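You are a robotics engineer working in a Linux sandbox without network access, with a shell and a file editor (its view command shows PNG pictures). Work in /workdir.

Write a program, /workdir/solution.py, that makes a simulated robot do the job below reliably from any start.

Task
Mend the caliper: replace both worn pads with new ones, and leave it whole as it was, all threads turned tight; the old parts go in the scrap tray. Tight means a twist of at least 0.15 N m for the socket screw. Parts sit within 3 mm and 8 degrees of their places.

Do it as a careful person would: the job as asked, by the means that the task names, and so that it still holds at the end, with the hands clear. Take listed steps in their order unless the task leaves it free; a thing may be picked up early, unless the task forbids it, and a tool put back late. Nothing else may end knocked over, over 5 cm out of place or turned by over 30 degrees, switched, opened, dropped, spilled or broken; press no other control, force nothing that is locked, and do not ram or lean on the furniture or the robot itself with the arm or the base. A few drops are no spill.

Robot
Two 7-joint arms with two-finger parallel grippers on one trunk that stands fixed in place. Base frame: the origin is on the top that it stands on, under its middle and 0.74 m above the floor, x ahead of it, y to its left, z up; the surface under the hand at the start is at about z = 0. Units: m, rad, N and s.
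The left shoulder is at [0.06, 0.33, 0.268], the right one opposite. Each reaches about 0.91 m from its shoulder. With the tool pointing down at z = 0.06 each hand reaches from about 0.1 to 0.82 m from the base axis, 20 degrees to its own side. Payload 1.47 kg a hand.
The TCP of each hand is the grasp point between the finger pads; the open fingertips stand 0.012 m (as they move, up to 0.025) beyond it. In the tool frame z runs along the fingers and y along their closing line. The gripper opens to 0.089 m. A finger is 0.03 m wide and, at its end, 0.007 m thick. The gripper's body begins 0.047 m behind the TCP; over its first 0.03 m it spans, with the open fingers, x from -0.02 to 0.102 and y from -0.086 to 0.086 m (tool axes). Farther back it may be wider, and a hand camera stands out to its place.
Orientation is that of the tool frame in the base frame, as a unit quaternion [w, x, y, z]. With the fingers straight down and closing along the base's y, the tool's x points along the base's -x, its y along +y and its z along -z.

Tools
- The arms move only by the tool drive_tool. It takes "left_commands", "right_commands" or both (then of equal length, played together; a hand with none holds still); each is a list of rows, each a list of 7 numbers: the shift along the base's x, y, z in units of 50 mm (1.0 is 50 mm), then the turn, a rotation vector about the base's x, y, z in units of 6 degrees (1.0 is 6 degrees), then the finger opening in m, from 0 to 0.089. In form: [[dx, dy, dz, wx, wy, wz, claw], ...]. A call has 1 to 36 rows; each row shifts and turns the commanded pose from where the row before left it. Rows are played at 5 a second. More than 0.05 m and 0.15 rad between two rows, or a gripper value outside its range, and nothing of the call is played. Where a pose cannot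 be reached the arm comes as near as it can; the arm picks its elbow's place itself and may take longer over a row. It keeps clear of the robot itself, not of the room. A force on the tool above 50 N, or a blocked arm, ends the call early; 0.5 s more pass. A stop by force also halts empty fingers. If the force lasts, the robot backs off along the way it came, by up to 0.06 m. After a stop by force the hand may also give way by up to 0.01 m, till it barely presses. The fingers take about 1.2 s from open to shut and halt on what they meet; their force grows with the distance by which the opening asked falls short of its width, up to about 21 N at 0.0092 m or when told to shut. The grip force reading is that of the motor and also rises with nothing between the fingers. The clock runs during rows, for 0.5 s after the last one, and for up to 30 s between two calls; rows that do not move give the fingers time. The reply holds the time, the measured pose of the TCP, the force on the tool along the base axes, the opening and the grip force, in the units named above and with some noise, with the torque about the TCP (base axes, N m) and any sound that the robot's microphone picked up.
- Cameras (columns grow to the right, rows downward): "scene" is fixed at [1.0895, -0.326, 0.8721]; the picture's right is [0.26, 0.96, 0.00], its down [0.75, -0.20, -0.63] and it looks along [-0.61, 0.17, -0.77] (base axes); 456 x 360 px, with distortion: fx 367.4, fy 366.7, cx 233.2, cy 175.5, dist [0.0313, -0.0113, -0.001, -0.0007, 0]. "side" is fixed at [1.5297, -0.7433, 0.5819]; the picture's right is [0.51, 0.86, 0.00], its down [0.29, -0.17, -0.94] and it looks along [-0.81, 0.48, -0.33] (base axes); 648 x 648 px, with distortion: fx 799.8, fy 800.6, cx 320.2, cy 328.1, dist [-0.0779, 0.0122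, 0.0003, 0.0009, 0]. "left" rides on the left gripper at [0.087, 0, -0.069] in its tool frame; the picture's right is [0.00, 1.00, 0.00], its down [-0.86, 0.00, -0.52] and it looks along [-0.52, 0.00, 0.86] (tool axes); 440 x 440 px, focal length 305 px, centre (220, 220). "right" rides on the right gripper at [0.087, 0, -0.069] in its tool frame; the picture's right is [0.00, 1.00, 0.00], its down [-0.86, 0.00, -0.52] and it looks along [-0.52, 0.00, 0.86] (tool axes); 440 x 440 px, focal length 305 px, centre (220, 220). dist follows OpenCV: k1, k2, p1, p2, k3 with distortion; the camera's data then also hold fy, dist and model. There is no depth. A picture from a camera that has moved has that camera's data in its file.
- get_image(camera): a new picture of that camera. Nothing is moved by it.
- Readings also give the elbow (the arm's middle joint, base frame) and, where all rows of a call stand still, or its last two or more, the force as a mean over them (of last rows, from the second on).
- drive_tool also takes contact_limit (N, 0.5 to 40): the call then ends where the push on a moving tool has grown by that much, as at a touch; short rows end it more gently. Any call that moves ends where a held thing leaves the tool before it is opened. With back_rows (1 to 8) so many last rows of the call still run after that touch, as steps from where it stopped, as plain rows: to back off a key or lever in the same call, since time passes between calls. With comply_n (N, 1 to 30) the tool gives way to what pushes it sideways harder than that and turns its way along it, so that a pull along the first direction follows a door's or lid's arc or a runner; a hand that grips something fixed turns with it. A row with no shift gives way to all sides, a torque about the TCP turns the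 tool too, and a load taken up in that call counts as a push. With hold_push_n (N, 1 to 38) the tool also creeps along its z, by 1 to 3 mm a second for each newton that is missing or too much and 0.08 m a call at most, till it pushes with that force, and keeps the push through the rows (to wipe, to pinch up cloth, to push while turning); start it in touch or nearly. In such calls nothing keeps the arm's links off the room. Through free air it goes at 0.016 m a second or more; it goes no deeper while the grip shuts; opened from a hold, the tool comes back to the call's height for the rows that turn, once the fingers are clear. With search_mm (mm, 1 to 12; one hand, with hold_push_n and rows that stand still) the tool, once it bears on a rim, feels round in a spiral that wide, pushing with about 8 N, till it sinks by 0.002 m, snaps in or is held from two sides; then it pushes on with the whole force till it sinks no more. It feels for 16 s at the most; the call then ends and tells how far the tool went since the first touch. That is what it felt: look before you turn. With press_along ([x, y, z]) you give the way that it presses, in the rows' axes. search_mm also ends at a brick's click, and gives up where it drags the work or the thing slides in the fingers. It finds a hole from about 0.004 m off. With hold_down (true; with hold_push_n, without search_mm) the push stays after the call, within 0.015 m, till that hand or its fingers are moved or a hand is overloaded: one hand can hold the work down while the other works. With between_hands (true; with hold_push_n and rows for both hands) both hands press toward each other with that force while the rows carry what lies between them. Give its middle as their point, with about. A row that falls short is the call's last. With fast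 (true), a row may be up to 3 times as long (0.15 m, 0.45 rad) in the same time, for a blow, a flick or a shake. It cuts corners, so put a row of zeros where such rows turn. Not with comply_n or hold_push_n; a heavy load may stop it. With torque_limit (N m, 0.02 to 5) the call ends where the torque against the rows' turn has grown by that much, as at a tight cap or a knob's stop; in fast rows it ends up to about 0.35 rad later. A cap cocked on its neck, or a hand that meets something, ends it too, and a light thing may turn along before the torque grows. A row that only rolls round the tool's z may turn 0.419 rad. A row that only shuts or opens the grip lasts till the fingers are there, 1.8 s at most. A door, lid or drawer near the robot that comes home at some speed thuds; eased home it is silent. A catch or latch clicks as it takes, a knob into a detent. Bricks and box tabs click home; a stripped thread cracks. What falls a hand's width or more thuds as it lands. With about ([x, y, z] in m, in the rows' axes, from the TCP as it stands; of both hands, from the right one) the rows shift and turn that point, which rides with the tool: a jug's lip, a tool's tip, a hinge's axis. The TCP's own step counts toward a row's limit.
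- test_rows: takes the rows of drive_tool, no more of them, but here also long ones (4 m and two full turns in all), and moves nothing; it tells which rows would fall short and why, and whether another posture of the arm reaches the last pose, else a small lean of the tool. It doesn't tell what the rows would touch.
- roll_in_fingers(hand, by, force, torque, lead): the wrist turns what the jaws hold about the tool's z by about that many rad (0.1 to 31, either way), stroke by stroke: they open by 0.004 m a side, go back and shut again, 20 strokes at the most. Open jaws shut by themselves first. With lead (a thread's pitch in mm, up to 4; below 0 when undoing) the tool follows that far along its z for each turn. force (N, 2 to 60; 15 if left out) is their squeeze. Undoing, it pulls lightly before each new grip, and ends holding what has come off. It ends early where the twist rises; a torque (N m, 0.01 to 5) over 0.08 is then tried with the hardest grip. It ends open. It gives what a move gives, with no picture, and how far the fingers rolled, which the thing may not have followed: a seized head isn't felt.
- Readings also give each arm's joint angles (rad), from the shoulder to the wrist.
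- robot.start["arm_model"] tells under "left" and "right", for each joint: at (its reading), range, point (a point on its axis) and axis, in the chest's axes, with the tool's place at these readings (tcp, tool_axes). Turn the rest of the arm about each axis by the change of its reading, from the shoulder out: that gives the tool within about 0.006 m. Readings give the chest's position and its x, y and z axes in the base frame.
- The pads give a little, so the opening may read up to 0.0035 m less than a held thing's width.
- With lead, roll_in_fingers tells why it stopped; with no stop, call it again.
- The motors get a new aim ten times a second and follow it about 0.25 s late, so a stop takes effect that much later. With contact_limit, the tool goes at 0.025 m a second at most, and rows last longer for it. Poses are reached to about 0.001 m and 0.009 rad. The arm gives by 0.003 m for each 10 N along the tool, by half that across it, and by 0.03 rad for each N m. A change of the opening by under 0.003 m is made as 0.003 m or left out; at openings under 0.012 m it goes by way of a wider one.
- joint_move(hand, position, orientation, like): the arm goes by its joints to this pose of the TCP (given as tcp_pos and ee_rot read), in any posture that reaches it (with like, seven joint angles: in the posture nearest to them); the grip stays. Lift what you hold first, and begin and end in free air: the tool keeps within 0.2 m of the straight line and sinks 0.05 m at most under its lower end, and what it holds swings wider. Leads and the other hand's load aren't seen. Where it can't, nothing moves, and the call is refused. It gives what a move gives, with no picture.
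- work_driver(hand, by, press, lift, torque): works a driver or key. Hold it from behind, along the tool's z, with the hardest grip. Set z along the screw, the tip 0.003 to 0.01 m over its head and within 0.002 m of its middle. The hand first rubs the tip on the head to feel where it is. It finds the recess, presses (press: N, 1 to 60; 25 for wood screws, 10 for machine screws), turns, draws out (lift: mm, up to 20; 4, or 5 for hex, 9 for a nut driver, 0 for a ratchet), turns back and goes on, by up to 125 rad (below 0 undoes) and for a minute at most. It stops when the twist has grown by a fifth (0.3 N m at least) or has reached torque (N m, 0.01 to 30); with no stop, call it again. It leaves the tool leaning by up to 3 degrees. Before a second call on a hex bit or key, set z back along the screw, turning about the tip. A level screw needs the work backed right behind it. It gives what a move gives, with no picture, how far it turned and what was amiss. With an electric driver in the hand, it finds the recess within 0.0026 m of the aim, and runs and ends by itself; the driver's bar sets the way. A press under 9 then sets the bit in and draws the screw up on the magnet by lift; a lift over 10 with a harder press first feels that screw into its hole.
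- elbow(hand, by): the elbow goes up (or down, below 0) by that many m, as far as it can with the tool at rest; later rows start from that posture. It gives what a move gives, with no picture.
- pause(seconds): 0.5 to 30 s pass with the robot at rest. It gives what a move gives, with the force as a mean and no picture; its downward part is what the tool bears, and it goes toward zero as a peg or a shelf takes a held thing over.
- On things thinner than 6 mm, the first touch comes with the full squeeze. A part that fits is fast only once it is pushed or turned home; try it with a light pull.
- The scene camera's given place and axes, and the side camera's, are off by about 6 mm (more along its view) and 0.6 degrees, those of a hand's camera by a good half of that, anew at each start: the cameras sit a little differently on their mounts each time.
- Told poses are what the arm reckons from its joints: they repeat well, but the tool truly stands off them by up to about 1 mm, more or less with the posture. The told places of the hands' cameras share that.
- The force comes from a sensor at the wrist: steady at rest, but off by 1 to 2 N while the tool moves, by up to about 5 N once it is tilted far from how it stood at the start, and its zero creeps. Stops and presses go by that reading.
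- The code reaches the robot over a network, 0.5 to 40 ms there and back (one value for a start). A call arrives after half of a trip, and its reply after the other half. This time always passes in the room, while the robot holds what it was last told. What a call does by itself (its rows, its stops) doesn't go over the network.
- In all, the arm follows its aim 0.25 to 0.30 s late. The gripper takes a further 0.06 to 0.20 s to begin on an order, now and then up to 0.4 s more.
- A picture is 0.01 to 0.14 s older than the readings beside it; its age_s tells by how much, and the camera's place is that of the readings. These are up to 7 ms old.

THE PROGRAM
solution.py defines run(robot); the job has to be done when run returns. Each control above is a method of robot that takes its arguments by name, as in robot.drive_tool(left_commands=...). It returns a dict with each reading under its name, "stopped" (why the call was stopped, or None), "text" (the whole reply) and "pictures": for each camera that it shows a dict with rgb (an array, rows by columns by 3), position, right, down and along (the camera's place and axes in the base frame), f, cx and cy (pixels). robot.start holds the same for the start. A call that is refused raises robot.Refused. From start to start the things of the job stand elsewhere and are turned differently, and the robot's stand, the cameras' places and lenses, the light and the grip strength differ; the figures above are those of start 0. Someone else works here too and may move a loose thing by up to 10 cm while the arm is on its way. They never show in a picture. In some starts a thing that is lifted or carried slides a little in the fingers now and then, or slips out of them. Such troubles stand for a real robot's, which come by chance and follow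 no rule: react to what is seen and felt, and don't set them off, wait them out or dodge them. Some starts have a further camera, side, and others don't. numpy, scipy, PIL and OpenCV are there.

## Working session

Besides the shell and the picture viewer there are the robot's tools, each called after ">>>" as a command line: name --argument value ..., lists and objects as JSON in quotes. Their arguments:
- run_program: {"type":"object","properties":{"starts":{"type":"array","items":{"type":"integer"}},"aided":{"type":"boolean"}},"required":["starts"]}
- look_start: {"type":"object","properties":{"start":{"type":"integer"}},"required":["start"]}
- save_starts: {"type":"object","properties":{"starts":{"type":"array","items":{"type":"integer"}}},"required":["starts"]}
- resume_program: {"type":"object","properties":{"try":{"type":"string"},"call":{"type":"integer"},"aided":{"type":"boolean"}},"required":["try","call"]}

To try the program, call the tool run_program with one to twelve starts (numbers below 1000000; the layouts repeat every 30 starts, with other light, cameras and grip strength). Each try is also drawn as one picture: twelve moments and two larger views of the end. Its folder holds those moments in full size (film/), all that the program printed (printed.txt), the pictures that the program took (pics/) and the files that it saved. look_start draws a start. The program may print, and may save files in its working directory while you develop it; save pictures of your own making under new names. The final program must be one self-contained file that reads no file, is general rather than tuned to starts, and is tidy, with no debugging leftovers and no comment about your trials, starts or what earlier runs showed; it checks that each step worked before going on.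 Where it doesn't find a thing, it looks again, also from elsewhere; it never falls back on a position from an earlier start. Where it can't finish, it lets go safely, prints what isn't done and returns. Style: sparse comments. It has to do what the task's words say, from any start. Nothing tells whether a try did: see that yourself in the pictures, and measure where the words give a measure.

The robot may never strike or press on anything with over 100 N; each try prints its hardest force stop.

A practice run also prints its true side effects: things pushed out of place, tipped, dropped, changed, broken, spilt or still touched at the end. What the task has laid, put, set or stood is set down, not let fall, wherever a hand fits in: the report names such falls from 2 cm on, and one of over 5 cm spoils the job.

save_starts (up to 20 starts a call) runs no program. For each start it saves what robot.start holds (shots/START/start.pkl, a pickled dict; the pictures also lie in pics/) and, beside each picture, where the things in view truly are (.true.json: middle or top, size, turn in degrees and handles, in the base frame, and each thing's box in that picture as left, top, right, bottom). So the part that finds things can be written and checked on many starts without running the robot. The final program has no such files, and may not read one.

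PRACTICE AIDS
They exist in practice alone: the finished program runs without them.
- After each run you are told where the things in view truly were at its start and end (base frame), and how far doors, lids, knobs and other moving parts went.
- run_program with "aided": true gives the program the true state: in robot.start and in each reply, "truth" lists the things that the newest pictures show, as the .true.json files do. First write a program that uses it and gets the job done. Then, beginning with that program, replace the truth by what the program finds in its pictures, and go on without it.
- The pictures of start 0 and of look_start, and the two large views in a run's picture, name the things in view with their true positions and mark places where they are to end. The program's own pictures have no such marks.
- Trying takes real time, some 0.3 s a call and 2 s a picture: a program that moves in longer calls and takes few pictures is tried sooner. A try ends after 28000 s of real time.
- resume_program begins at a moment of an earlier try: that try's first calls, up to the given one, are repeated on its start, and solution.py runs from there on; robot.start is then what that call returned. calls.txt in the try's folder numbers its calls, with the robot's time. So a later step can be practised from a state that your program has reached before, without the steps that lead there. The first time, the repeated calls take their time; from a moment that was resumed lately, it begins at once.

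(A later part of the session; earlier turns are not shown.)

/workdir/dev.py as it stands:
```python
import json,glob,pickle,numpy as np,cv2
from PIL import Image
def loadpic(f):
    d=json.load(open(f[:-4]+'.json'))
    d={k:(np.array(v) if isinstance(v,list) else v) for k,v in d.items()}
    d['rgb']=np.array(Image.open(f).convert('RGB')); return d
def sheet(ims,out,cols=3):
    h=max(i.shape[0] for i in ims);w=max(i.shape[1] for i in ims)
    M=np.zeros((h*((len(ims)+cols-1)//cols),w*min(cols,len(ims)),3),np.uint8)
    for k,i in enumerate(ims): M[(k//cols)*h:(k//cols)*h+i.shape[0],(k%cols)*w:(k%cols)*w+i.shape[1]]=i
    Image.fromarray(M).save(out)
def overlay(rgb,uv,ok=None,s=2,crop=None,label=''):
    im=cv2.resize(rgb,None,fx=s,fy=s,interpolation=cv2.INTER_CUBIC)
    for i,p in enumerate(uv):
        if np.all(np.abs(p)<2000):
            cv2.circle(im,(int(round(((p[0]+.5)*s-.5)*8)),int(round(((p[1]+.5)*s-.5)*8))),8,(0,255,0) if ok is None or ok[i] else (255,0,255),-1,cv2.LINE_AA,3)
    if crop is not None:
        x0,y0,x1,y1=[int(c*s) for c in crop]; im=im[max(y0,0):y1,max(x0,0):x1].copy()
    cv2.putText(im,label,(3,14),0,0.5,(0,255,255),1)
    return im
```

```bash
cd /workdir && cat src/50_bench.py src/60_handling.py
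```

```text
# ---------------------------------------------------------------- finding things and getting about

class Thing:
    def __init__(self, name, shape, T, base=None):
        self.name, self.shape, self.pose, self.base = name, shape, T, base


def filled(shape, part, seats):
    for T in seats:
        shape = shape.joined(part, T)
    return shape


# how each thing looks at the start: shape, then the tint, height and width of its boldest patch, and its symmetry
FIRST_LOOKS = {
    'caliper': (CALIPER.joined(filled(BAR, SCREW, SCREWS_IN_BAR), BAR_SEAT), 'red', 0.08, 0.16, 180),
    'leaflet': (LEAFLET, 'red', 0.1, 0.3, 360),
    'tray': (TRAY, 'orange', 0.01, 0.17, 90),
    'holder': (HOLDER.joined(KEY, KEY_IN_HOLDER), 'yellow', 0.092, 0.05, 360),
    'rack': (filled(RACK, NEW_PAD, PADS_IN_RACK), 'blue', 0.05, 0.09, 360),
}
CAMERA_IN_TOOL = pose((0.087, 0, -0.069), turn(Y * -0.545) @ turn(Z * np.pi / 2))


def raised(T, height):
    return pose(Z * height) @ T


class Bench:
    """What is known of the things on the bench, and the ways to look at them and to move among them."""

    def __init__(self, robot):
        self.robot = robot
        self.arms = [Arm(robot, side) for side in ('left', 'right')]
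        self.things = {}
        self.held, self.hold, self.grasp = None, None, None

    def add(self, name, shape, T, base=None):
        self.things[name] = Thing(name, shape, base.pose @ T if base else T, base)
        return self.things[name]

    def shift(self, thing, T):
        """Gives a thing a new pose; what sits in it goes along."""
        for other in self.things.values():
            if other.base is thing:
                self.shift(other, T @ inv(thing.pose) @ other.pose)
        thing.pose = T

    def boxes(self, *skip):
        """The boxes of all things but those to skip, the held one where the hand has it."""
        if self.held:
            self.held.pose = self.arm.pose @ self.hold
        return [b for t in self.things.values() if t not in skip for b in placed(t.pose, t.shape.boxes)]

    def obstacles(self):
        leaflet = self.things.get('leaflet')
        wide = placed(leaflet.pose, leaflet.shape.boxes) if leaflet else [box(200, 1100, -900, 900, 0, 270)]
        return self.boxes(self.held, leaflet) + grown(wide, 0.008) + [box(-500, 1500, -1200, 1200, -100, 0)]

    def room(self, postures, opening, loaded=False):
        """The least gap between the arm, in any of the postures, and what stands around it."""
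        hand = hand_balls(opening)
        if loaded and self.held:
            load = at(self.hold, self.held.shape.edges[::3, :3])
            hand = np.vstack([hand, np.c_[load, np.full(len(load), 0.004)]])
        tools, links = zip(*map(self.arm.link_balls, postures))
        hands, links = np.vstack([balls_at(T, hand) for T in tools]), np.vstack(links)
        return min(clearance(np.vstack([hands, links]), self.obstacles() + ROBOT[:3]), clearance(hands, ROBOT[3:]))

    def stations(self, T, joints):
        """Poses over T, each with its posture, from which a swing may start or at which it may end."""
        found = [(0, T, joints)]
        inward = (self.arm.shoulder - T[:3, 3]) * [1, 1, 0]
        for rise in (0.04, 0.08, 0.13, 0.2):
            for pull in (0, 0.4, 0.8):
                A = pose(Z * rise + inward / norm(inward) * rise * pull) @ T
                posture = self.arm.posture(A, joints, 3.0)
                if posture is not None:
                    found.append((rise, A, posture))
                    break
        return found

    def travel(self, T, claw=None):
        """Takes the hand to T through free air: straight if that is near, else up, across by the joints and down."""
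        arm = self.arm
        goal = arm.posture(T, roll=2.9)
        if goal is None:
            raise Trouble('a place is out of reach')
        opening = max(arm.opening, claw or 0)
        if np.abs(goal - arm.joints).max() < 0.3 and self.room(np.linspace(arm.joints, goal, 4)[1:], opening, True) > 0:
            best = 1, arm.aim, None, None
        else:
            best = (-0.002,)
            ends = itertools.product(self.stations(arm.aim, arm.joints), self.stations(T, goal))
            for (_, A, first), (_, B, last) in sorted(ends, key=lambda pair: pair[0][0] + pair[1][0]):
                swing = np.linspace(first, last, 24)
                way = np.array([arm.chain(joints)[0][:3, 3] for joints in swing])
                if way[:, 2].min() < way[[0, -1], 2].min() - 0.04:
                    continue
                if norm(way - np.linspace(way[0], way[-1], 24), axis=1).max() > 0.19:
                    continue
                room = self.room(np.vstack([swing, (arm.joints + first) / 2, (last + goal) / 2]), opening, True)
                if room > best[0]:
                    best = room, A, B, last
                if room > 0.012:
                    break
            if len(best) == 1:
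                raise Trouble('there is no clear way for the arm')
        _, A, B, last = best
        if A is not arm.aim:
            arm.move(A)
            self.check_move()
        if B is not None:
            arm.jump(B, last)
            self.check_move()
        if B is not T or claw not in (None, arm.claw):
            arm.move(T, claw=claw)
            self.check_move()
        if norm(arm.pose[:3, 3] - T[:3, 3]) > 0.008:
            raise Trouble('the arm fell short of its place')

    def check_hold(self):
        if self.held and self.arm.opening < self.grasp.width - 0.0045:
            raise Trouble(f'the {self.held.name} has slipped out of the fingers')

    def check_move(self):
        self.check_hold()
        if self.arm.stopped:
            raise Trouble(f'the arm was stopped: {self.arm.stopped}')

    def look(self, target, distance, avoid=()):
        """A picture of a point from that distance, from a bearing unlike those of the views to avoid."""
        choices = []
        for yaw, tilt in itertools.product(rad(np.arange(0, 360, 30)), rad((0, 15, 30, -15))):
            T = flat(0, 0, yaw) @ DOWN @ spin(Y * tilt)
            camera = T @ CAMERA_IN_TOOL
            T = pose(target - at(camera, np.array([0, -0.12, 1]) * distance)) @ T
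            joints = self.arm.posture(T)
            if joints is not None:
                alike = sum(max(camera[:3, 0] @ view.camera[:3, 0], 0) for view in avoid)
                choices.append((0.3 * np.abs(joints - self.arm.joints).max() + abs(tilt - 0.3) + 2 * alike, T, joints))
        for _, T, joints in sorted(choices, key=lambda choice: choice[0]):
            if self.room([joints], self.arm.opening, True) > 0.015:
                self.travel(T)
                return self.arm.view()
        return None

    def fixed_views(self):
        names = [name for name in self.robot.start['pictures'] if name not in ('left', 'right')]
        return [View(self.robot.get_image(camera=name)['pictures'][name]) for name in names]

    def first_search(self, name, views):
        """The best score and pose of a thing anywhere on the bench."""
        shape, tint, height, width, period = FIRST_LOOKS[name]
        step = max(0.009, width / 18)
        found = [(0, None)]
        for x, y in likely_spots(views, tint, height, width, 5):
            if 'caliper' in self.things and norm(self.things['caliper'].pose[:2, 3] - (x, y)) > 0.7:
                continue
            _, T = scan(shape, yawed(flat(x, y, 0), np.arange(0, period, 12)),
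                        grid(X, Y, max(0.045, width * 0.45), step), views, blur=step)
            found.append(scan(shape, yawed(T, np.arange(-9, 10, 3)), grid(X, Y, 0.016, 0.004), views, blur=0.006))
        return max(found, key=lambda pair: pair[0])

    def survey(self):
        """Finds the caliper, picks the arm for it, parks the other one and finds the other things."""
        views = [View(picture) for picture in self.robot.start['pictures'].values()]
        for arm in self.arms:
            arm.move(raised(arm.aim, max(0.42 - arm.aim[2, 3], 0)))
        score, T = self.first_search('caliper', views)
        if score < 0.55:
            for self.arm in self.arms:
                views += filter(None, [self.look(np.array([0.45, self.arm.shoulder[1] * 0.8, 0]), 0.55)])
                self.park()
            views += self.fixed_views()
            score, T = self.first_search('caliper', views)
        if score < 0.4:
            raise Trouble('the caliper is not to be seen')
        caliper = self.add('caliper', CALIPER, T)
        self.arm, worker = sorted(self.arms, key=lambda arm: -norm(arm.shoulder - T[:3, 3]))
        self.park()
        self.arm = worker
        close = []
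        wanted = ['leaflet', 'tray', 'holder', 'rack']
        for x, y in ((0, 0), (0.27, 0), (-0.27, 0), (0, 0.27), (0, -0.27), (0.3, 0.25), (-0.3, -0.25)):
            close += filter(None, [self.look(at(caliper.pose, (x, y, 0)), 0.55, close)])
            if not (x or y):
                views += self.fixed_views()
            for name in list(wanted):
                score, T = max(self.first_search(name, views + close), self.first_search(name, close),
                               key=lambda pair: pair[0])
                if score > 0.58:
                    self.add(name, FIRST_LOOKS[name][0], T)
                    wanted.remove(name)
            if not wanted:
                return close
        raise Trouble(f'not to be seen: {", ".join(wanted)}')

    def park(self):
        side = np.sign(self.arm.shoulder[1])
        T = flat(0.2, side * 0.64, np.pi + side * 1.15, 0.45) @ DOWN
        if norm(self.arm.pose[:3, 3] - T[:3, 3]) > 0.2:
            self.arm.jump(T, self.arm.posture(T))
            self.check_move()

    def calibrate(self):
        """Finds how the hand camera sits on its mount, from views of the caliper all round."""
        caliper, arm = self.things['caliper'], self.arm
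        heading = np.arctan2(*(caliper.pose[:3, 3] - arm.shoulder)[1::-1])
        for height in (0.24, 0.22):
            way = 1 if arm.joints[6] * arm.axes[6, 2] > 0 else -1
            poses = [pose(caliper.pose[:3, 3]) @ flat(0, 0, heading) @ flat(0, y, np.pi + way * angle, height) @ DOWN
                     for y, angle in ((-0.04, 2.1), (0.04, 0.7), (-0.04, -0.7), (0.04, -2.1))]
            self.travel(poses[0])
            views = [arm.view()]
            for T in poses[1:]:
                steps = arm.roll(arm.aim, gap_between(arm.aim, T)[5])
                arm.play(steps + arm.leg(steps[-1][0], T) + [(T, arm.claw)])
                self.check_move()
                views.append(arm.view())
            result = mount_from(FIRST_LOOKS['caliper'][0], caliper.pose, views)
            if result:
                arm.mount, caliper.pose = result
                return views
        raise Trouble('the hand camera could not be gauged')

# ---------------------------------------------------------------- picking and placing

Grip = namedtuple('Grip', 'tool width claw cost')
HOVER = 0.09
IN_PLACE = spread_of(1.5, 1.5, 0.4, 0.1, 0.1, 0.7)
FUMBLES = np.array([(0, 0, 0), (0, 0, 0), (1, 0, 0), (-1, 0, 0), (0, 1, 0), (0, -1, 0),
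                    (1, 1, 0), (-1, -1, 0), (1, -1, 0), (-1, 1, 0)]) * 1.2 * MM


def grips(height, closing, width, depth, leans, cost=0.0):
    """Grips round a point on a part's z, closing along its 'x' or 'y', leaning about the closing line."""
    found = []
    for flip, lean in itertools.product((0, np.pi), sorted({s * rad(a) for a in leans for s in (-1, 1)})):
        tip = (depth - 4 * abs(np.sin(lean))) * MM
        tool = (flat(0, 0, flip + (closing == 'x') * np.pi / 2, height * MM) @ DOWN @ spin(Y * lean)
                @ pose((0.0108 * np.sin(lean), 0, tip - tip_at(width * MM))))
        found.append(Grip(tool, width * MM, (width + 9) * MM, cost + abs(lean)))
    return found


PAD_GRIPS = grips(61, 'x', 30, 6.5, (0, 10, 20, 30, 45)) + grips(62, 'y', 5, 6.5, (0, 8, 15), 0.6)
GRIPS = {
    BAR: grips(13, 'x', 24, 8, (0, 10, 20)),
    SPRING: grips(11, 'x', 35, 7, (0, 10, 20, 45)) + grips(12, 'y', 10.5, 6.5, (0, 10), 0.6),
    WORN_PAD: PAD_GRIPS,
    NEW_PAD: PAD_GRIPS,
    KEY: grips(85, 'y', 18, 16, (0, 10, 20)),
}


class Handler(Bench):
    """Takes parts and sets them down, looking before each touch."""

    def sight(self, thing, view, spread, carried=()):
        """Fits a thing near where it is thought to be. Gives the pose and the share of its edges that match."""
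        others = self.boxes(thing, *carried)
        shape = thing.shape
        for part in carried:
            shape = shape.joined(part.shape, inv(thing.pose) @ part.pose)
        _, T = scan(shape, yawed(thing.pose, np.degrees(spread[5]) * np.array([0, -1, -0.5, 0.5, 1])),
                    grid(X, Y, 2 * spread[0], spread[0] / 3), [view], others, spread[0] / 3)
        return refine(shape, T, [view], spread, others, radii=(3, 2.5, 2, 1.5, 1.5))

    def locate(self, thing, view):
        """Finds a thing again in a fresh picture, and looks further if it has been moved. True if it had been."""
        before = thing.pose
        if thing.name == 'caliper':
            T, share = self.sight(thing, view, IN_PLACE)
            if share > 0.4:
                self.shift(thing, T)
            return False
        carried = [t for t in self.things.values() if t.base is thing and t.shape is not WORN_PAD]
        T, share = self.sight(thing, view, STANDING, carried)
        trace('locate', thing.name, share, gap_between(before, T))
        views = [view]
        while share < 0.55:
            shape, others = thing.shape, self.boxes(thing, *carried)
            for part in carried:
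                shape = shape.joined(part.shape, inv(thing.pose) @ part.pose)
            turns = np.arange(-40, 41, 8) if len(views) < 3 else np.arange(0, 360, 8)
            _, T = search(shape, yawed(before, turns), views[-2:], 0.125, others)
            T, share = refine(shape, T, views[-1:], STANDING, others)
            trace('searched', thing.name, share, gap_between(before, T))
            if share < 0.55:
                view = self.look(before[:3, 3], 0.33, views) if len(views) < 4 else None
                if view is None:
                    raise Trouble(f'the {thing.name} is not to be found')
                views.append(view)
        self.shift(thing, T)
        moved = gap_between(before, T)
        return len(views) > 1 or norm(moved[:3]) > 0.025 or norm(moved[3:]) > 0.2

    def reaches(self, T, grip):
        """How awkward it is to come down to the tool pose T with this grip; None if that can't be done."""
        low = self.arm.posture(T)
        high = None if low is None else self.arm.posture(raised(T, HOVER), low)
        if high is None:
            return None
        balls = hand_balls(grip.claw)
        hands = np.vstack([balls_at(raised(T, h), balls) for h in (0, 0.008, 0.02, 0.045, HOVER)])
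        links = np.vstack([self.arm.link_balls(joints)[1] for joints in (low, high)])
        if min(clearance(np.vstack([hands, links]), self.obstacles() + ROBOT[:3]), clearance(hands, ROBOT[3:])) < 0:
            return None
        both = np.array([low, high])
        strains = [0.95 - both[:, 3].min(), 2 * (both[:, 3].max() - 2.75), np.abs(both[:, 4]).max() - 1,
                   -0.6 - both[:, 5].min()]
        return 0.05 * low[6] ** 2 + np.maximum(strains, 0).sum()

    def plan(self, part, places, choice=None):
        """The best grip that suits the part where it is and at one of the places (cost, pose), with that place."""
        start, best = part.pose, (np.inf, None, None)
        starts = [(grip, self.reaches(start @ grip.tool, grip)) for grip in choice or GRIPS[part.shape]]
        pairs = [(grip.cost + effort + cost, grip, T) for grip, effort in starts if effort is not None
                 for cost, T in places]
        for cost, grip, T in sorted(pairs, key=lambda pair: pair[0]):
            if cost >= best[0]:
                break
            cost += max(np.arccos(-(T @ grip.tool)[2, 2]) - np.arccos(-grip.tool[2, 2]), 0) * 0.3
            if cost < best[0]:
                part.pose = T
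                effort = self.reaches(T @ grip.tool, grip)
                if effort is not None and cost + effort < best[0]:
                    best = cost + effort, grip, T
        part.pose = start
        return best[1:]

    def inspect(self, part, view):
        """Finds a part in a fresh picture. True if it is not where it was thought to be."""
        if part.base is None:
            return self.locate(part, view)
        root = part.base if part.base.base is None else part.base.base
        if self.locate(root, view):
            return True
        T, share = self.sight(part, view, spread_of(1.2, 1.2, 0.5, 1, 0.5, 1))
        trace('inspect', part.name, share, gap_between(part.pose, T))
        if share > 0.45:
            part.pose = T
        return False

    def take(self, part, places, choice=None):
        """Picks a part up with a grip that suits one of the places, and gives that place."""
        arm = self.arm
        for _ in range(5):
            grip, place = self.plan(part, places(), choice)
            if grip is None:
                raise Trouble(f'no grip suits the {part.name}')
            trace('take', part.name, grip.width, np.round(grip.tool[:3, 2], 2), place[:3, 3])
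            self.travel(raised(part.pose @ grip.tool, HOVER), grip.claw)
            if self.inspect(part, arm.view()):
                continue
            T = part.pose @ grip.tool
            arm.move(raised(T, 0.018))
            T = pose(arm.settle(raised(T, 0.018), Z * 0.02, 0.6 * MM)) @ T
            if arm.move(T, 0.004, contact_limit=7) and arm.grip(0) and -0.004 < arm.opening - grip.width < 0.002:
                self.lift(part, grip)
                return place
            trace('missed', arm.stopped, arm.opening)
            arm.grip(grip.claw)
            arm.move(raised(T, HOVER))
        raise Trouble(f'the {part.name} could not be gripped')

    def lift(self, part, grip):
        arm = self.arm
        seen = inv(arm.pose) @ part.pose
        slide = gap_between(inv(grip.tool), seen)
        self.held, self.hold, self.grasp = part, nudged(inv(grip.tool), slide * [1, 0, 1, 0, 1, 0]), grip
        part.base, top = None, raised(arm.aim, HOVER)
        trace('gripped', arm.opening, slide)
        if not arm.move(raised(arm.aim, 0.016), 0.004, contact_limit=16):
            trace('lift stopped', arm.stopped)
            raise Trouble(f'the {part.name} does not come free')
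        arm.move(top, 0.02)
        self.check_move()

    def gauge(self, view):
        """Looks whether the part has slid in the fingers, and if so how it lies now."""
        arm, part = self.arm, self.held
        T = arm.pose @ self.hold
        across = arm.pose[:3, 1]
        along = np.cross(across, Z) / norm(np.cross(across, Z))
        axes = pose(at(arm.pose, Z * 0.018), np.c_[along, across, np.cross(along, across)])
        fitted, share = refine(part.shape, T, [view], spread_of(0.4, 0.3, 1.5, 0.4, 1, 0.4), axes=axes)
        if share < 0.7:
            turns = [axes @ spin(Y * a) @ inv(axes) @ T for a in rad(np.arange(-14, 15, 2))]
            _, slid = scan(part.shape, turns, grid(along, Z, 0.0075, 0.75 * MM) - Z * 0.003, [view], blur=0.5 * MM)
            slid, better = refine(part.shape, slid, [view], spread_of(1.5, 0.5, 1.5, 0.7, 2, 0.7), axes=axes)
            trace('gauge wide', share, better, gap_between(T, slid))
            if better > share + 0.08:
                fitted, share = slid, better
        change = gap_between(inv(axes) @ T, inv(axes) @ fitted)
        trace('gauge', part.name, share, change, arm.opening)
        if share > 0.4 and (np.abs(change) > spread_of(1.5, 1.5, 1.5, 1.5, 1.2, 1.5)).any():
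            trace('SLID')
            self.hold = inv(arm.pose) @ fitted

    def lower(self, target, entry):
        """Brings the held part down to target by feel, from entry above it. Gives how far short it stopped."""
        arm = self.arm
        T = target @ inv(self.hold)
        arm.move(raised(T, entry))
        self.check_move()
        T = pose(arm.settle(raised(T, entry), self.hold[:3, 3], 0.45 * MM)) @ T
        marks = [(entry - 0.012, 0.0015), (0.006, 0.004), (-0.004, 0.001)] if entry > 0.025 else [(-0.004, 0.001)]
        steps, last = [], arm.aim
        for height, step in marks:
            steps += arm.leg(last, raised(T, height), step)
            last = raised(T, height)
        arm.play(steps, contact_limit=5)
        short = (arm.pose @ self.hold)[2, 3] - target[2, 3]
        trace('lowered', self.held.name, short, arm.stopped, arm.force, gap_between(target, arm.pose @ self.hold))
        return short

    def release(self, base):
        arm, part = self.arm, self.held
        part.pose, part.base, self.held = arm.pose @ self.hold, base, None
        arm.grip(self.grasp.claw)
        arm.play(arm.leg(arm.aim, raised(arm.aim, 0.02), 0.01) + arm.leg(raised(arm.aim, 0.02), raised(arm.aim, HOVER)))
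        self.check_move()

    def put(self, base, place, entry, slack=1.8 * MM):
        """Sets the held part down at a place in base's frame, or on the bench if there is no base."""
        arm, part = self.arm, self.held
        for offset in FUMBLES:
            for _ in range(3):
                target = base.pose @ place if base else place
                self.travel(raised(target @ inv(self.hold), entry + 0.012))
                view = arm.view()
                self.gauge(view)
                if base is None or not self.locate(base, view):
                    break
            target = (base.pose @ place if base else place) @ pose(offset)
            if self.lower(target, entry) < slack:
                return self.release(base)
            arm.move(raised(target @ inv(self.hold), entry + 0.012), 0.01)
        raise Trouble(f'the {part.name} does not go into its place')
```

```bash
cd /workdir && cat src/70_screws.py src/80_job.py; cat build.py e4.py devtail.py mock.py
```

```text
# ---------------------------------------------------------------- screws

PITCH, THREAD, SOCKET = 1.25 * MM, 7.3 * MM, 4.3 * MM
HEAD_TOP, BAR_TOP = 0.128, 0.1285
TIGHT = 0.35


class Fitter(Handler):
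    """Turns the screws with the key, stroke by stroke, and follows them by the depth of its tip."""

    def head(self, end):
        """The top of a screw's head when it is home."""
        return at(self.things['caliper'].pose, (0, end * 0.058, HEAD_TOP))

    def sweep(self, head, hold):
        """The widest range of the key's yaw, in whole sixths of a turn, that the arm can follow over a head."""
        step, good = rad(5), []
        for yaw in np.arange(72) * step:
            postures = [self.arm.posture(flat(*head[:2], yaw, head[2] + h) @ inv(hold), roll=2.73) for h in (0, 0.03)]
            good.append(all(p is not None for p in postures) and self.room(postures[:1], 0.018) > 0.008)
        count, first = max((len(list(itertools.takewhile(bool, good[k:] + good[:k]))), k) for k in range(72))
        middle, half = (first + (count - 1) / 2) * step, np.clip((count - 1) // 12, 0, 5) * np.pi / 6
        return middle - half, middle + half

    def take_key(self):
        key, heads = self.things['key'], [self.head(end) for end in (-1, 1)]
        choice = []
        for grip in sorted(GRIPS[KEY], key=lambda grip: grip.cost):
            if all(grip.cost <= other.cost for other in choice) and self.reaches(key.pose @ grip.tool, grip) is not None:
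                span = min(np.ptp(self.sweep(head, inv(grip.tool))) for head in heads)
                choice += [grip._replace(cost=grip.cost + max(4 - span, 0))] * int(span > 1)
        if not choice:
            raise Trouble('the key cannot be worked on the screws')
        self.take(key, lambda: [(0, key.pose)], choice)

    def return_key(self):
        self.put(self.things['holder'], KEY_IN_HOLDER, 0.037, 0.005)

    def key_at(self, point, yaw):
        return flat(*point[:2], yaw, point[2]) @ inv(self.hold)

    def tip(self, tool):
        return at(tool, self.hold[:3, 3])

    def key_yaw(self, near):
        return near + wrap(yaw_of(self.arm.aim @ self.hold) - near)

    def arc(self, point, start, end, step=0.41):
        """Steps that turn the key on its tip; they may be long only as far as the hand just rolls."""
        tool = inv(self.hold)
        step = min(step, max(0.14, 1 / max(norm(tool[:2, 3]) / (0.9 * MM), norm(tool[:2, 2]) / 0.08, 1)))
        count = max(int(np.ceil(abs(end - start) / step)), 1)
        return [(self.key_at(point, yaw), 0) for yaw in np.linspace(start, end, count + 1)[1:]]

    def press(self, steps, **options):
        """Plays steps while the key is pushed down."""
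        arm = self.arm
        done = arm.play(steps, hold_push_n=5, press_along=[0, 0, -1], **options)
        arm.aim = raised(arm.aim, arm.pose[2, 3] - arm.aim[2, 3] - done * 1.5 * MM)
        self.check_hold()

    def hop(self, point, height):
        """Lifts the key's tip to height and takes it over to point."""
        arm = self.arm
        way = [arm.aim, raised(arm.aim, max(height - self.tip(arm.aim)[2], 0))]
        way += [self.key_at(np.r_[point[:2], z], self.key_yaw(0)) for z in (height, point[2])]
        arm.play([step for A, B in zip(way, way[1:]) for step in arm.leg(A, B) * 2])
        self.check_move()

    def feel(self, point, gap):
        """Touches down on a point from gap above it. Gives how much higher the tip came to rest."""
        self.hop(point + Z * gap, HEAD_TOP + 0.017)
        self.press([(self.arm.aim, 0)] * 8)
        trace('felt', self.tip(self.arm.pose)[2] - point[2], self.arm.force)
        return self.tip(self.arm.pose)[2] - point[2]

    def feel_screw(self, end, rise):
        """Feels the key's length on the bar and then the rim of a screw's head. Gives how far that stands out."""
        arm, caliper = self.arm, self.things['caliper']
        longer = self.feel(at(caliper.pose, (0, end * 0.026, BAR_TOP)), 0.005)
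        self.hold = inv(arm.pose) @ raised(arm.pose @ self.hold, -longer)
        return self.feel(at(caliper.pose, (0, end * 0.0525, HEAD_TOP)), rise + 0.005)

    def aim_key(self, end, first, last):
        """Brings the key over the bar near a screw and sights the key and the caliper."""
        arm, caliper = self.arm, self.things['caliper']
        spot = at(caliper.pose, (0, end * 0.026, BAR_TOP + 0.022))
        yaw = next((yaw for yaw in np.linspace(first, last, 20)
                    if arm.posture(self.key_at(spot + Z * 0.008, yaw), roll=2.75) is not None), first)
        self.travel(self.key_at(spot, yaw))
        view = arm.view()
        self.gauge(view)
        self.locate(caliper, view)

    def draw_key(self, height):
        """Draws the key up till its tip is at height, working it loose if it binds."""
        arm = self.arm
        for wiggle in (0.05, -0.1, 0.1, -0.1, 0):
            if arm.move(raised(arm.aim, max(height - self.tip(arm.aim)[2], 0)), 0.004, contact_limit=10):
                return
            trace('BINDS', arm.force, arm.moment, self.tip(arm.pose))
            self.check_hold()
            arm.play(self.arc(self.tip(arm.aim) - Z * MM, self.key_yaw(0), self.key_yaw(0) + wiggle) * 2)
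        raise Trouble('the key is stuck in a screw')

    def stroke(self, head, rise, start, end, step=0.41, **options):
        """Sets the key into a head that stands at rise and turns it. Gives the rise that its tip then tells."""
        arm = self.arm
        over = head + Z * (rise + 0.0035)
        self.draw_key(max(over[2], self.tip(arm.pose)[2] + 0.003))
        trace('  drawn', (self.tip(arm.pose) - head) * 1000, arm.force)
        back = self.arc(self.tip(arm.aim), self.key_yaw((start + end) / 2), start)
        arm.play(back + arm.leg(back[-1][0], self.key_at(over, start)))
        self.check_move()
        self.press([(arm.aim, 0)] * 3 + self.arc(over, start, end, step), **options)
        trace('stroke', (self.tip(arm.pose) - head) * 1000 + [0, 0, 4.3], arm.force, arm.moment, arm.joints[[2, 6]], arm.stopped)
        return self.tip(arm.pose)[2] - head[2] + SOCKET

    def tighten(self, head, end):
        """Goes on turning a seated screw in small steps. True once the twist is well over what is asked."""
        arm = self.arm
        yaw, twist = self.key_yaw(end + 2.6), 0
        while twist < TIGHT and yaw > end - 0.1:
            steps = self.arc(np.r_[head[:2], self.tip(arm.aim)[2]], yaw, yaw - 0.1, 0.05)
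            self.press(steps + steps[-1:] * 2)
            twist, yaw = arm.moment[2], yaw - 0.1
            trace('tighten', twist, self.tip(arm.pose)[2] - head[2] + SOCKET)
        for _ in range(8):
            if arm.moment[2] > 0.08:
                arm.play(self.arc(self.tip(arm.aim), yaw, yaw + 0.04) * 2)
                yaw += 0.04
                trace('eased', arm.moment)
        return twist >= TIGHT

    def run_out(self, head, rise, first, last):
        """Undoes a screw till it must be free, or till the key misses. True in the first case."""
        gain = (last - first) / (2 * np.pi) * PITCH
        for _ in range(int(1.5 * THREAD / gain) + 3):
            told = self.stroke(head, min(rise, THREAD), first, last)
            if not -0.002 < told - min(rise + gain, THREAD) < 0.0027:
                break
            rise = min(told, rise + gain) if told < THREAD - 0.6 * MM else rise + gain
            if rise > THREAD + 0.6 * PITCH:
                return True
        return False

    def run_in(self, head, rise, first, last):
        """Does a screw up till it is tight, or till the key misses or the screw won't go on. True if tight."""
        gain, idle = (first - last) / (2 * np.pi) * PITCH, 0
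        while idle < 2 * PITCH:
            near = rise - idle < gain + 0.6 * MM
            told = self.stroke(head, rise, first, last, 0.14 if near else 0.41, torque_limit=0.15)
            if not -0.002 - gain < told - rise < 0.0027:
                break
            idle, rise = (0, told) if told < rise - 0.3 * MM else (idle + gain, rise)
            if self.arm.stopped and (rise - idle > 0.002 or self.tighten(head, last)):
                return rise - idle <= 0.002
        return False

    def work_screw(self, end, undo):
        """Turns a screw out till it is free of its thread, or in till it is tight."""
        rise, done = 0 if undo else THREAD + 0.002, False
        for attempt, offset in enumerate(FUMBLES * 1.3):
            slide = gap_between(inv(self.grasp.tool), self.hold)
            if not done and (attempt % 3 == 2 or slide[2] > 0.006 or abs(slide[4]) > 0.06):
                self.return_key()
                self.take_key()
            first, last = self.sweep(self.head(end), self.hold)[::1 if undo else -1]
            self.aim_key(end, *((last, first) if done else (first, last)))
            rise = self.feel_screw(end, THREAD if attempt else rise)
            if done and (rise > THREAD - 0.8 * MM if undo else rise < 0.8 * MM):
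                return self.draw_key(HEAD_TOP + 0.025)
            done = (self.run_out if undo else self.run_in)(self.head(end) + offset, rise, first, last)
            self.draw_key(HEAD_TOP + 0.023)
        raise Trouble('a screw could not be turned ' + ('out' if undo else 'tight'))

# ---------------------------------------------------------------- the job

CORNERS = np.array(list(itertools.product((-1, 1), repeat=3)))


class Job(Fitter):
    def prepare(self):
        self.survey()
        self.calibrate()
        caliper, rack, holder = (self.things[name] for name in ('caliper', 'rack', 'holder'))
        rack.shape, holder.shape = RACK, HOLDER
        self.add('key', KEY, KEY_IN_HOLDER, holder)
        self.add('bar', BAR, BAR_SEAT, caliper)
        for k in (0, 1):
            self.add(f'new pad {k + 1}', NEW_PAD, PADS_IN_RACK[k], rack)
            self.add(f'worn pad {k + 1}', WORN_PAD, PAD_SEATS[k], caliper)
            self.add(f'spring {k + 1}', SPRING, SPRING_SEATS[k], caliper)

    def free_places(self, part):
        """Places on the bench in the midst of the other things and clear of them, each with a cost."""
        centre, cell = self.things['caliper'].pose[:3, 3] * [1, 1, 0], 0.005

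        def cells(points):
            return np.clip((points - centre)[..., :2] / cell + 150, 0, 299).astype(np.int32)

        prints = [cells(at(B, CORNERS * half)) for B, half in self.boxes(part)]
        free = cv2.fillConvexPoly(np.zeros((300, 300), np.uint8), cv2.convexHull(np.vstack(prints)), 1)
        free = cv2.dilate(free, np.ones((7, 7)))
        for corners in prints + [cells(at(B, CORNERS * half)) for B, half in ROBOT]:
            cv2.fillConvexPoly(free, cv2.convexHull(corners), 0)
        gaps = cv2.distanceTransform(free, cv2.DIST_L2, 5) * cell
        spots, places = centre + grid(X, Y, 0.4, 0.02), []
        for angle in rad(np.arange(-180, 180, 30)):
            T = flat(0, 0, yaw_of(part.pose) + angle, 0.0004)
            under = cells(spots[:, None] + at(T, part.shape.edges[::4, :3]))
            gap = gaps[under[..., 1], under[..., 0]].min(1)
            costs = norm(spots - centre, axis=1) + 12 * np.maximum(0.05 - gap, 0) + 0.05 * abs(angle)
            places += [(costs[k], pose(spots[k]) @ T) for k in np.argsort(costs)[:25] if gap[k] > 0.015]
        return places

    def tray_places(self, pad):
        """Ways to rest a pad on its lower edge in the tray, tilted so far that it lies down gently."""
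        tray = self.things['tray']
        others = [t.pose[:3, 3] + t.pose[:3, 2] * 0.034 for t in self.things.values() if t.base is tray]
        places = []
        for quarter, face, tilt, back in itertools.product(range(4), (0, 1), (78, 68, 56, 40), (-0.068, -0.034, 0)):
            foot = tray.pose @ flat(0, 0, quarter * np.pi / 2, 0.004) @ pose((0, back, 0))
            middle = at(foot, Y * 0.034)
            stacked = any(norm((middle - other)[:2]) < 0.062 for other in others)
            T = foot @ pose(Z * (0.003 + 0.003 * (1 - face) + 0.01 * stacked)) @ spin(X * -rad(tilt))
            cost = (78 - tilt) / 25 + 0.5 * stacked + 0.4 * (back == -0.034)
            places.append((cost, T @ flat(0, 0, face * np.pi)))
        return places

    def set_aside(self, name):
        part = self.things[name]
        self.put(None, self.take(part, lambda: self.free_places(part)), 0.02, 0.008)

    def scrap(self, name):
        pad, tray = self.things[name], self.things['tray']
        place = self.take(pad, lambda: self.tray_places(pad), [g for g in PAD_GRIPS if g.width > 0.02])
        self.put(tray, inv(tray.pose) @ place, 0.045, 0.03)
        foot = pad.pose[:3, 3] * [1, 1, 0] + Z * 0.009
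        pad.pose = pose(foot, turn(np.cross(pad.pose[:3, 2], -Z) * np.arcsin(pad.pose[2, 2])) @ pad.pose[:3, :3])

    def fit(self, name, seats, entry):
        """Puts a part into one of the seats, which are given in the caliper's frame."""
        part, caliper = self.things[name], self.things['caliper']
        place = self.take(part, lambda: [(0, caliper.pose @ seat) for seat in seats])
        seat = min(seats, key=lambda seat: norm(gap_between(caliper.pose @ seat, place)))
        self.put(caliper, seat, entry)
        self.inspect(part, self.arm.view())
        trace('fitted', name, gap_between(seat, inv(caliper.pose) @ part.pose))

    def fit_pad(self, k):
        taken = [t.pose[:3, 3] for t in self.things.values() if t.shape is NEW_PAD and t.base.name == 'caliper']
        caliper = self.things['caliper']
        seats = [seat @ pose(Y * -0.4 * MM) for seat in PAD_SEATS
                 if all(norm(at(caliper.pose, seat[:3, 3]) - other) > 0.02 for other in taken)]
        self.fit(f'new pad {k + 1}', seats, 0.054)

    def fit_spring(self, k):
        caliper = self.things['caliper']
        pad = min((inv(caliper.pose) @ t.pose for t in self.things.values() if t.shape is NEW_PAD),
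                  key=lambda T: norm(T[:3, 3] - SPRING_SEATS[k][:3, 3]))
        x, y, _ = at(pad, Z * 0.06)
        seat = SPRING_SEATS[k].copy()
        seat[:2, 3] = x, (y + seat[1, 3]) / 2
        self.fit(f'spring {k + 1}', [seat, seat @ spin(Z * np.pi)], 0.022)

    def steps(self):
        both = (0, 1)
        return ([('take the key', self.take_key)]
                + [(f'undo screw {k + 1}', partial(self.work_screw, 2 * k - 1, True)) for k in both]
                + [('put the key down', self.return_key), ('take off the bar', partial(self.set_aside, 'bar'))]
                + [(f'take off spring {k + 1}', partial(self.set_aside, f'spring {k + 1}')) for k in both]
                + [(f'scrap worn pad {k + 1}', partial(self.scrap, f'worn pad {k + 1}')) for k in both]
                + [(f'fit new pad {k + 1}', partial(self.fit_pad, k)) for k in both]
                + [(f'fit spring {k + 1}', partial(self.fit_spring, k)) for k in both]
                + [('fit the bar', partial(self.fit, 'bar', [BAR_SEAT, BAR_SEAT @ spin(Z * np.pi)], 0.017)),
                   ('take the key again', self.take_key)]
                + [(f'tighten screw {k + 1}', partial(self.work_screw, 2 * k - 1, False)) for k in both]
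                + [('put the key back', self.return_key)])
import sys,glob,base64,re
src=''.join(open(f).read() for f in sorted(glob.glob('src/*.py')))
if len(sys.argv)>1 and sys.argv[1]!='final':
    src+=open('devtail.py').read()
    if len(sys.argv)>2: src+='\nBLOB=%r\n'%base64.b64encode(open(sys.argv[2],'rb').read()).decode()
    src+=open(sys.argv[1]).read()
else:
    src=''.join(l for l in src.splitlines(True) if not re.match(r'\s*trace\(',l))
compile(src,'s','exec'); open('solution.py','w').write(src); print(src.count('\n'),'lines')
def run(robot): dev_run(robot)

# ---- development only
import pickle, base64, traceback, time as _time
np.set_printoptions(precision=4, suppress=True, linewidth=200)
_LAST = {}
def trace(*a):
    out = []
    for x in a:
        if isinstance(x, np.ndarray) and x.shape == (6,): x = np.round(x * 1000, 1)
        if isinstance(x, (float, np.floating)): x = round(float(x), 4)
        if isinstance(x, str) and x.startswith('stopped in row'): x = x[:70].replace('the force on the tool changed by as m', 'TOUCH')
        out.append(x)
    print('[%d %.0fs]' % (_LAST.get('n', 0), _LAST.get('t', 0)), *out)
class Spy:
    def __init__(s, robot, extra=None):
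        s._r = robot; s.Refused = robot.Refused; s.start = dict(extra or {}); s.start.update(robot.start)
        if extra: s.start['pictures'] = extra['pictures']
    def __getattr__(s, k):
        f = getattr(s._r, k)
        def g(**kw):
            r = f(**kw); _LAST['n'] = _LAST.get('n', 0) + 1; _LAST['t'] = r.get('t', _LAST.get('t', 0))
            for t in (r.get('truth') or []) if k == 'get_image' else []:
                if 'centre' in t:
                    key = (t['name'], tuple(t['centre']), t.get('yaw'))
                    if key not in _LAST.setdefault('seen', set()):
                        _LAST['seen'].add(key); trace('     TRUE', t['name'], t['centre'], t.get('yaw'), t.get('size'))
            ex = [l for l in r['text'].split('\n') if l and not l.startswith(('left_', 'right_', 'chest', 't:', 'left joints', 'right joints'))]
            if ex and k != 'get_image': trace('  <%s>' % k, ' | '.join(ex)[:330].replace('the force on the tool changed by as much as was asked; the commanded pose now lies on the row\'s line, as far along as the tool got', 'TOUCH'))
            return r
        return g
SHAPES = {k: v for k, v in globals().items() if isinstance(v, Shape)}
def save_state(job, tag):
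    name = lambda s: next(k for k, v in SHAPES.items() if v is s)
    st = dict(n=_LAST['n'], side=job.arm.side, mount=job.arm.mount, home=job.arm.home, claw=job.arm.claw, aim=job.arm.aim,
              things=[(t.name, name(t.shape), t.pose, t.base and t.base.name) for t in job.things.values()],
              held=job.held and job.held.name, hold=job.hold, grasp=tuple(getattr(job, 'grasp', ()) or ()), tag=tag,
              start={k: (v if k != 'pictures' else dict.fromkeys(v)) for k, v in job.robot.start.items() if k in ('arm_model', 'pictures')})
    pickle.dump(st, open('state_%03d.pkl' % _LAST['n'], 'wb')); trace('STATE', tag)
def load_state(cls, robot, blob):
    st = pickle.loads(base64.b64decode(blob)); _LAST['n'] = st['n']
    job = cls(Spy(robot, st['start'])); job.arm = a = [a for a in job.arms if a.side == st['side']][0]
    a.mount, a.home, a.claw, a.aim = st['mount'], st['home'], st['claw'], st['aim']
    for n, s, T, b in st['things']: job.add(n, SHAPES[s], T)
    for n, s, T, b in st['things']: job.things[n].base = b and job.things[b]
    job.held, job.hold = st['held'] and job.things[st['held']], st['hold']
    if st['grasp']: job.grasp = Grip(*st['grasp'])
    return job, st['tag']

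def dev_run(robot, stop=99):
    if 'BLOB' in globals():
        job, tag = load_state(Job, robot, BLOB); first = 0 if isinstance(tag, str) else tag
    else:
        job = Job(Spy(robot)); job.prepare(); first = 0; save_state(job, 0)
        for t in job.things.values(): trace(t.name, t.pose[:3, 3], np.degrees(yaw_of(t.pose)))
    try:
        for k, (name, step) in list(enumerate(job.steps()))[first:stop]:
            trace('=====', k, name); step(); job.arm.rest(); save_state(job, k + 1)
    except Exception:
        print(traceback.format_exc()); job.arm.view()
# kinematic mock: checks planning on every layout
from lib import *
import t2, sys
class Fake:
    def __init__(s,st): s.start=st
LOG=[]
import lib
def trace(*a): pass
lib.trace=trace
def m_play(self,steps,**o):
    for T,claw in steps:
        q=self.posture(T,self.joints,3.05)
        if q is None and T[2,3]<.3: LOG.append('unreach %s'%np.round(T[:3,3],3))
        elif q is not None:
            if np.abs(q-self.joints).max()>0.7: LOG.append('jointjump %s'%np.round(q-self.joints,1))
            self.joints=q
        self.aim=self.pose=T; self.claw=claw; self.opening=max(claw,JOB.want) if claw==0 else claw
    self.stopped=None; self.t=getattr(self,'t',0)+len(steps)*.2+.5
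    return True
def m_jump(self,T,q): self.aim=self.pose=T; self.joints=q; self.t=getattr(self,'t',0)+3
Arm.play,Arm.jump,Arm.view=m_play,m_jump,lambda s:None
class M(Job):
    want=0
    def inspect(s,*a): return False
    def locate(s,*a): return False
    def gauge(s,*a,**k): pass
    def plan(s,part,places,choice=None):
        g,T=Job.plan(s,part,places,choice)
        if g:
            s.want=g.width
            LOG.append('%s w%.0f lean%.0f->%.0f tilt%.0f'%(part.name.replace(' ',''),g.width*1000,np.degrees(np.arccos(-g.tool[2,2])),np.degrees(np.arccos(-(T@g.tool)[2,2])),np.degrees(np.arccos(min(T[2,2],1)))))
        return g,T
    def feel(s,*a): Job.feel(s,*a); return 0
    def lower(s,target,entry):
        s.arm.move(target@inv(s.hold)); return 0
    def work_screw(s,end,undo):
        a,b=s.sweep(s.head(end),s.hold)[::1 if undo else -1]
        if undo: LOG.append('sweep %.0f'%np.degrees(b-a))
        s.aim_key(end,a,b); s.feel_screw(end,.007)
        s.stroke(s.head(end),0,a,b);s.stroke(s.head(end),.007,a,b); s.arm.move(raised(s.arm.aim,.03))
    def survey(s):
        for k,T in s.true.items(): s.add(k,CALIPER if k=='caliper' else FIRST_LOOKS[k][0],T)
        for arm in s.arms: arm.move(raised(arm.aim,max(.42-arm.aim[2,3],0)))
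        s.arm,w=sorted(s.arms,key=lambda a:-norm(a.shoulder-s.true['caliper'][:3,3])); s.park(); s.arm=w
    def calibrate(s): s.travel(pose(s.true['caliper'][:3,3])@flat(0,0,np.pi,.24)@DOWN)
def draw(job,tag):
    im=np.full((420,420,3),255,np.uint8); c=job.things['caliper'].pose[:3,3]
    px=lambda P:np.c_[210-(P[:,1]-c[1])*350,210-(P[:,0]-c[0])*350].astype(np.int32)
    for t in job.things.values():
        for B,h in placed(t.pose,t.shape.boxes): cv2.polylines(im,[cv2.convexHull(px(at(B,CORNERS*h)))],True,(200,0,0) if t.name[:3] in('bar','spr','wor') else (0,0,0))
    for B,h in ROBOT: cv2.polylines(im,[cv2.convexHull(px(at(B,CORNERS*h)))],True,(0,0,255))
    cv2.putText(im,str(tag),(3,14),0,.5,(0,120,0)); return im
ims=[]; ALL=[t2.truth(s)[1] for s in range(30)]
MI=np.diag([1.,-1,1,1]); ALL+=[{k:MI@T@(MI if k=='holder' else np.diag([-1.,1,1,1])) for k,T in o.items()} for o in ALL]
for s in (map(int,sys.argv[1:]) if sys.argv[1:] else range(30)):
    d,o=t2.truth(s)
    if 'caliper' not in o: print(s,'no caliper'); continue
    for k in set(FIRST_LOOKS)-set(o):
        def dist(o2): return sum(norm(o2[n][:3,3]-o[n][:3,3]) for n in o)/len(o) if all(n in o2 for n in o) and k in o2 else 9
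        o2=min(ALL,key=dist); o[k]=pose(o['caliper'][:3,3]-o2['caliper'][:3,3])@o2[k]; print(' (guessed %s %.2f)'%(k,dist(o2)),end='')
    JOB=job=M(Fake(d)); job.true=o; LOG.clear(); t0=time.time()
    try:
        job.prepare()
        for name,f in job.steps():
            if name=='fit new pad 1': ims.append(draw(job,s))
            f()
        res='OK'
    except Trouble as e:
        ims.append(draw(job,'%d fail'%s))
        if len(sys.argv)==2: raise
        res='FAIL at %s: %s'%(name,e)
    print(s,res,'%.0fs cpu'%(time.time()-t0),'|'.join(LOG),flush=True)
if ims: sheet(ims,'v/mock.png',min(5,len(ims)))
```

```bash
cd /workdir && cat t8.py lib.py t2.py; ls shots | tr '\n' ' '; ls runs
```

```text
import sys; sys.argv=['x',sys.argv[1]]
try: exec(open('mock.py').read())
except Trouble as e: print(sys.argv[1],name,e)
arm=job.arm
def why(T,g):
    low=arm.posture(T)
    if low is None: return 'noIK'
    high=arm.posture(raised(T,HOVER),low)
    if high is None: return 'noIKhigh'
    hands=np.vstack([balls_at(raised(T,h),hand_balls(g.claw)) for h in (0,.008,.02,.045,HOVER)])
    links=np.vstack([arm.link_balls(j)[1] for j in (low,high)])
    r=[]
    for n,bs in [(t.name,grown(placed(t.pose,t.shape.boxes),.008*(t.name=='leaflet'))) for t in job.things.values()]+[('robot',ROBOT[:3])]:
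        for w,b in (('hand',hands),('link',links)):
            c=clearance(b,bs)
            if c<0: r.append('%s/%s %.0f'%(n,w,c*1000))
    if clearance(hands,ROBOT[3:])<0: r.append('base')
    return ' '.join(r) or 'ok j4=%.2f'%high[3]
for n in (['key'] if 'key' in name else ['new pad 1','new pad 2']):
    p=job.things[n]; print(n,np.round(p.pose[:3,3],3),'r',norm((p.pose[:3,3]-arm.shoulder)[:2]))
    if p.base and p.base.name!='caliper':
      for g in GRIPS[p.shape]: print('   w%.0f'%(g.width*1000),np.round((p.pose@g.tool)[:3,2],2),why(p.pose@g.tool,g),end=';')
      print()
import glob,time,sys
for f in sorted(glob.glob('src/*.py')): exec(open(f).read())
exec(open('devtail.py').read())
from dev import *
from summ import load
def hview(f,mount,opening=.089):
    p=loadpic(f); tool=camera_pose(p)@inv(pose((0.088,0,-0.069))@pose(R=CAMERA_IN_TOOL[:3,:3]))
    v=View(p,mount,placed(tool,finger_boxes(opening))); v.tool=tool; return v
def show(v,items,s=3,crop=None,label=''):
    U=[];O=[]
    for sh,T in items:
        others=[b for s2,T2 in items if T2 is not T for b in placed(T2,s2.boxes)]
        _,uv,n=v.edges_of(sh,T,others)
        if len(uv): o,w=v.edge_offsets(uv,n,1.5); U.append(uv); O.append((abs(o)<.9)&(w>.3))
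    return overlay(v.rgb,np.vstack(U),np.concatenate(O),s=s,crop=crop,label=label)
def state(f):
    st=pickle.load(open(f,'rb')); st['T']={n:T for n,s,T,b in st['things']}; st['S']={n:SHAPES[s] for n,s,T,b in st['things']}; return st
from t1 import *
def truth(s):
    d,th=load(s); o={}
    g=lambda n:[t for t in th if t['name']==n]
    F=lambda t:flat(*t['centre'][:2],rad(t['yaw']))
    for k,n in (('caliper','retaining bar'),('tray','scrap tray'),('leaflet','leaflet')):
        if g(n): o[k]=F(g(n)[0])
    if g('hex key'): o['holder']=F(g('hex key')[0])@inv(flat(-0.035,0,np.pi/2))
    p=g('new brake pad')
    if len(p)>=2:
        c=np.mean([t['centre'] for t in p],0); o['rack']=flat(c[0],c[1],rad(p[0]['yaw']))@pose((0,-0.0022,0))
    return d,o
SH=dict(caliper=WHOLE,tray=TRAY,leaflet=LEAFLET,holder=FULL_HOLDER,rack=FULL_RACK)
def hsl(v):
    rgb = cv2.GaussianBlur(v.rgb.astype(np.float32), (0, 0), 0.8) + 2
    plain = (rgb.max(2) < 1.35 * rgb.min(2)) & (rgb.mean(2) > 60)
    rgb = rgb / np.median(rgb[plain], axis=0)
    return cv2.cvtColor(rgb.astype(np.float32),cv2.COLOR_RGB2HSV)
if __name__=='__main__':
  acc={}
  for s in range(30):
    d,o=truth(s)
    for c,p in d['pictures'].items():
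        v=View(p); H=hsl(v)
        for k,T in o.items():
            sh=SH[k]; P=at(T,sh.dots); ok=~hidden(v.camera[:3,3],P,placed(T,sh.boxes)); uv=v.project(P); ok&=v.inside(uv)
            for t in set(sh.tints):
                m=ok&(sh.tints==t)
                if m.sum()>15:
                    h=H[(uv[m,1]+.5).astype(int),(uv[m,0]+.5).astype(int)].copy(); h[:,0]=(h[:,0]+60)%360-60
                    if list(TINTS)[t] not in('black','white','slate'): h=h[h[:,1]>0.3]
                    if len(h)>10: acc.setdefault((k,list(TINTS)[t]),[]).append(h)
  for k,v in acc.items():
    a=np.vstack(v); med=np.array([np.median(x,0) for x in v])
    print(k,len(v),'all',np.round(np.percentile(a,[10,25,50,75,90],axis=0).T,2).tolist(),'med',np.round(np.percentile(med,[5,50,95],axis=0).T,2).tolist())
  for f,pts in (('runs/010_start0/pics/153_right.png',[(230,160),(230,250),(370,170),(355,280)]),('runs/010_start0/pics/157_right.png',[(220,200),(298,190)])):
    H=hsl(View(loadpic(f))); print([np.round(H[y,x],2) for x,y in pts])
0 1 10 11 12 13 14 15 16 17 18 19 2 20 21 22 23 24 25 26 27 28 29 3 4 5 6 7 8 9 003_start0
004_start0
005_start0
006_start0
007_start0
007_start3
008_start0
009_start0
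010_start0
011_start0
012_start0
013_start0
014_start0
015_start0
016_start0
017_start0
```

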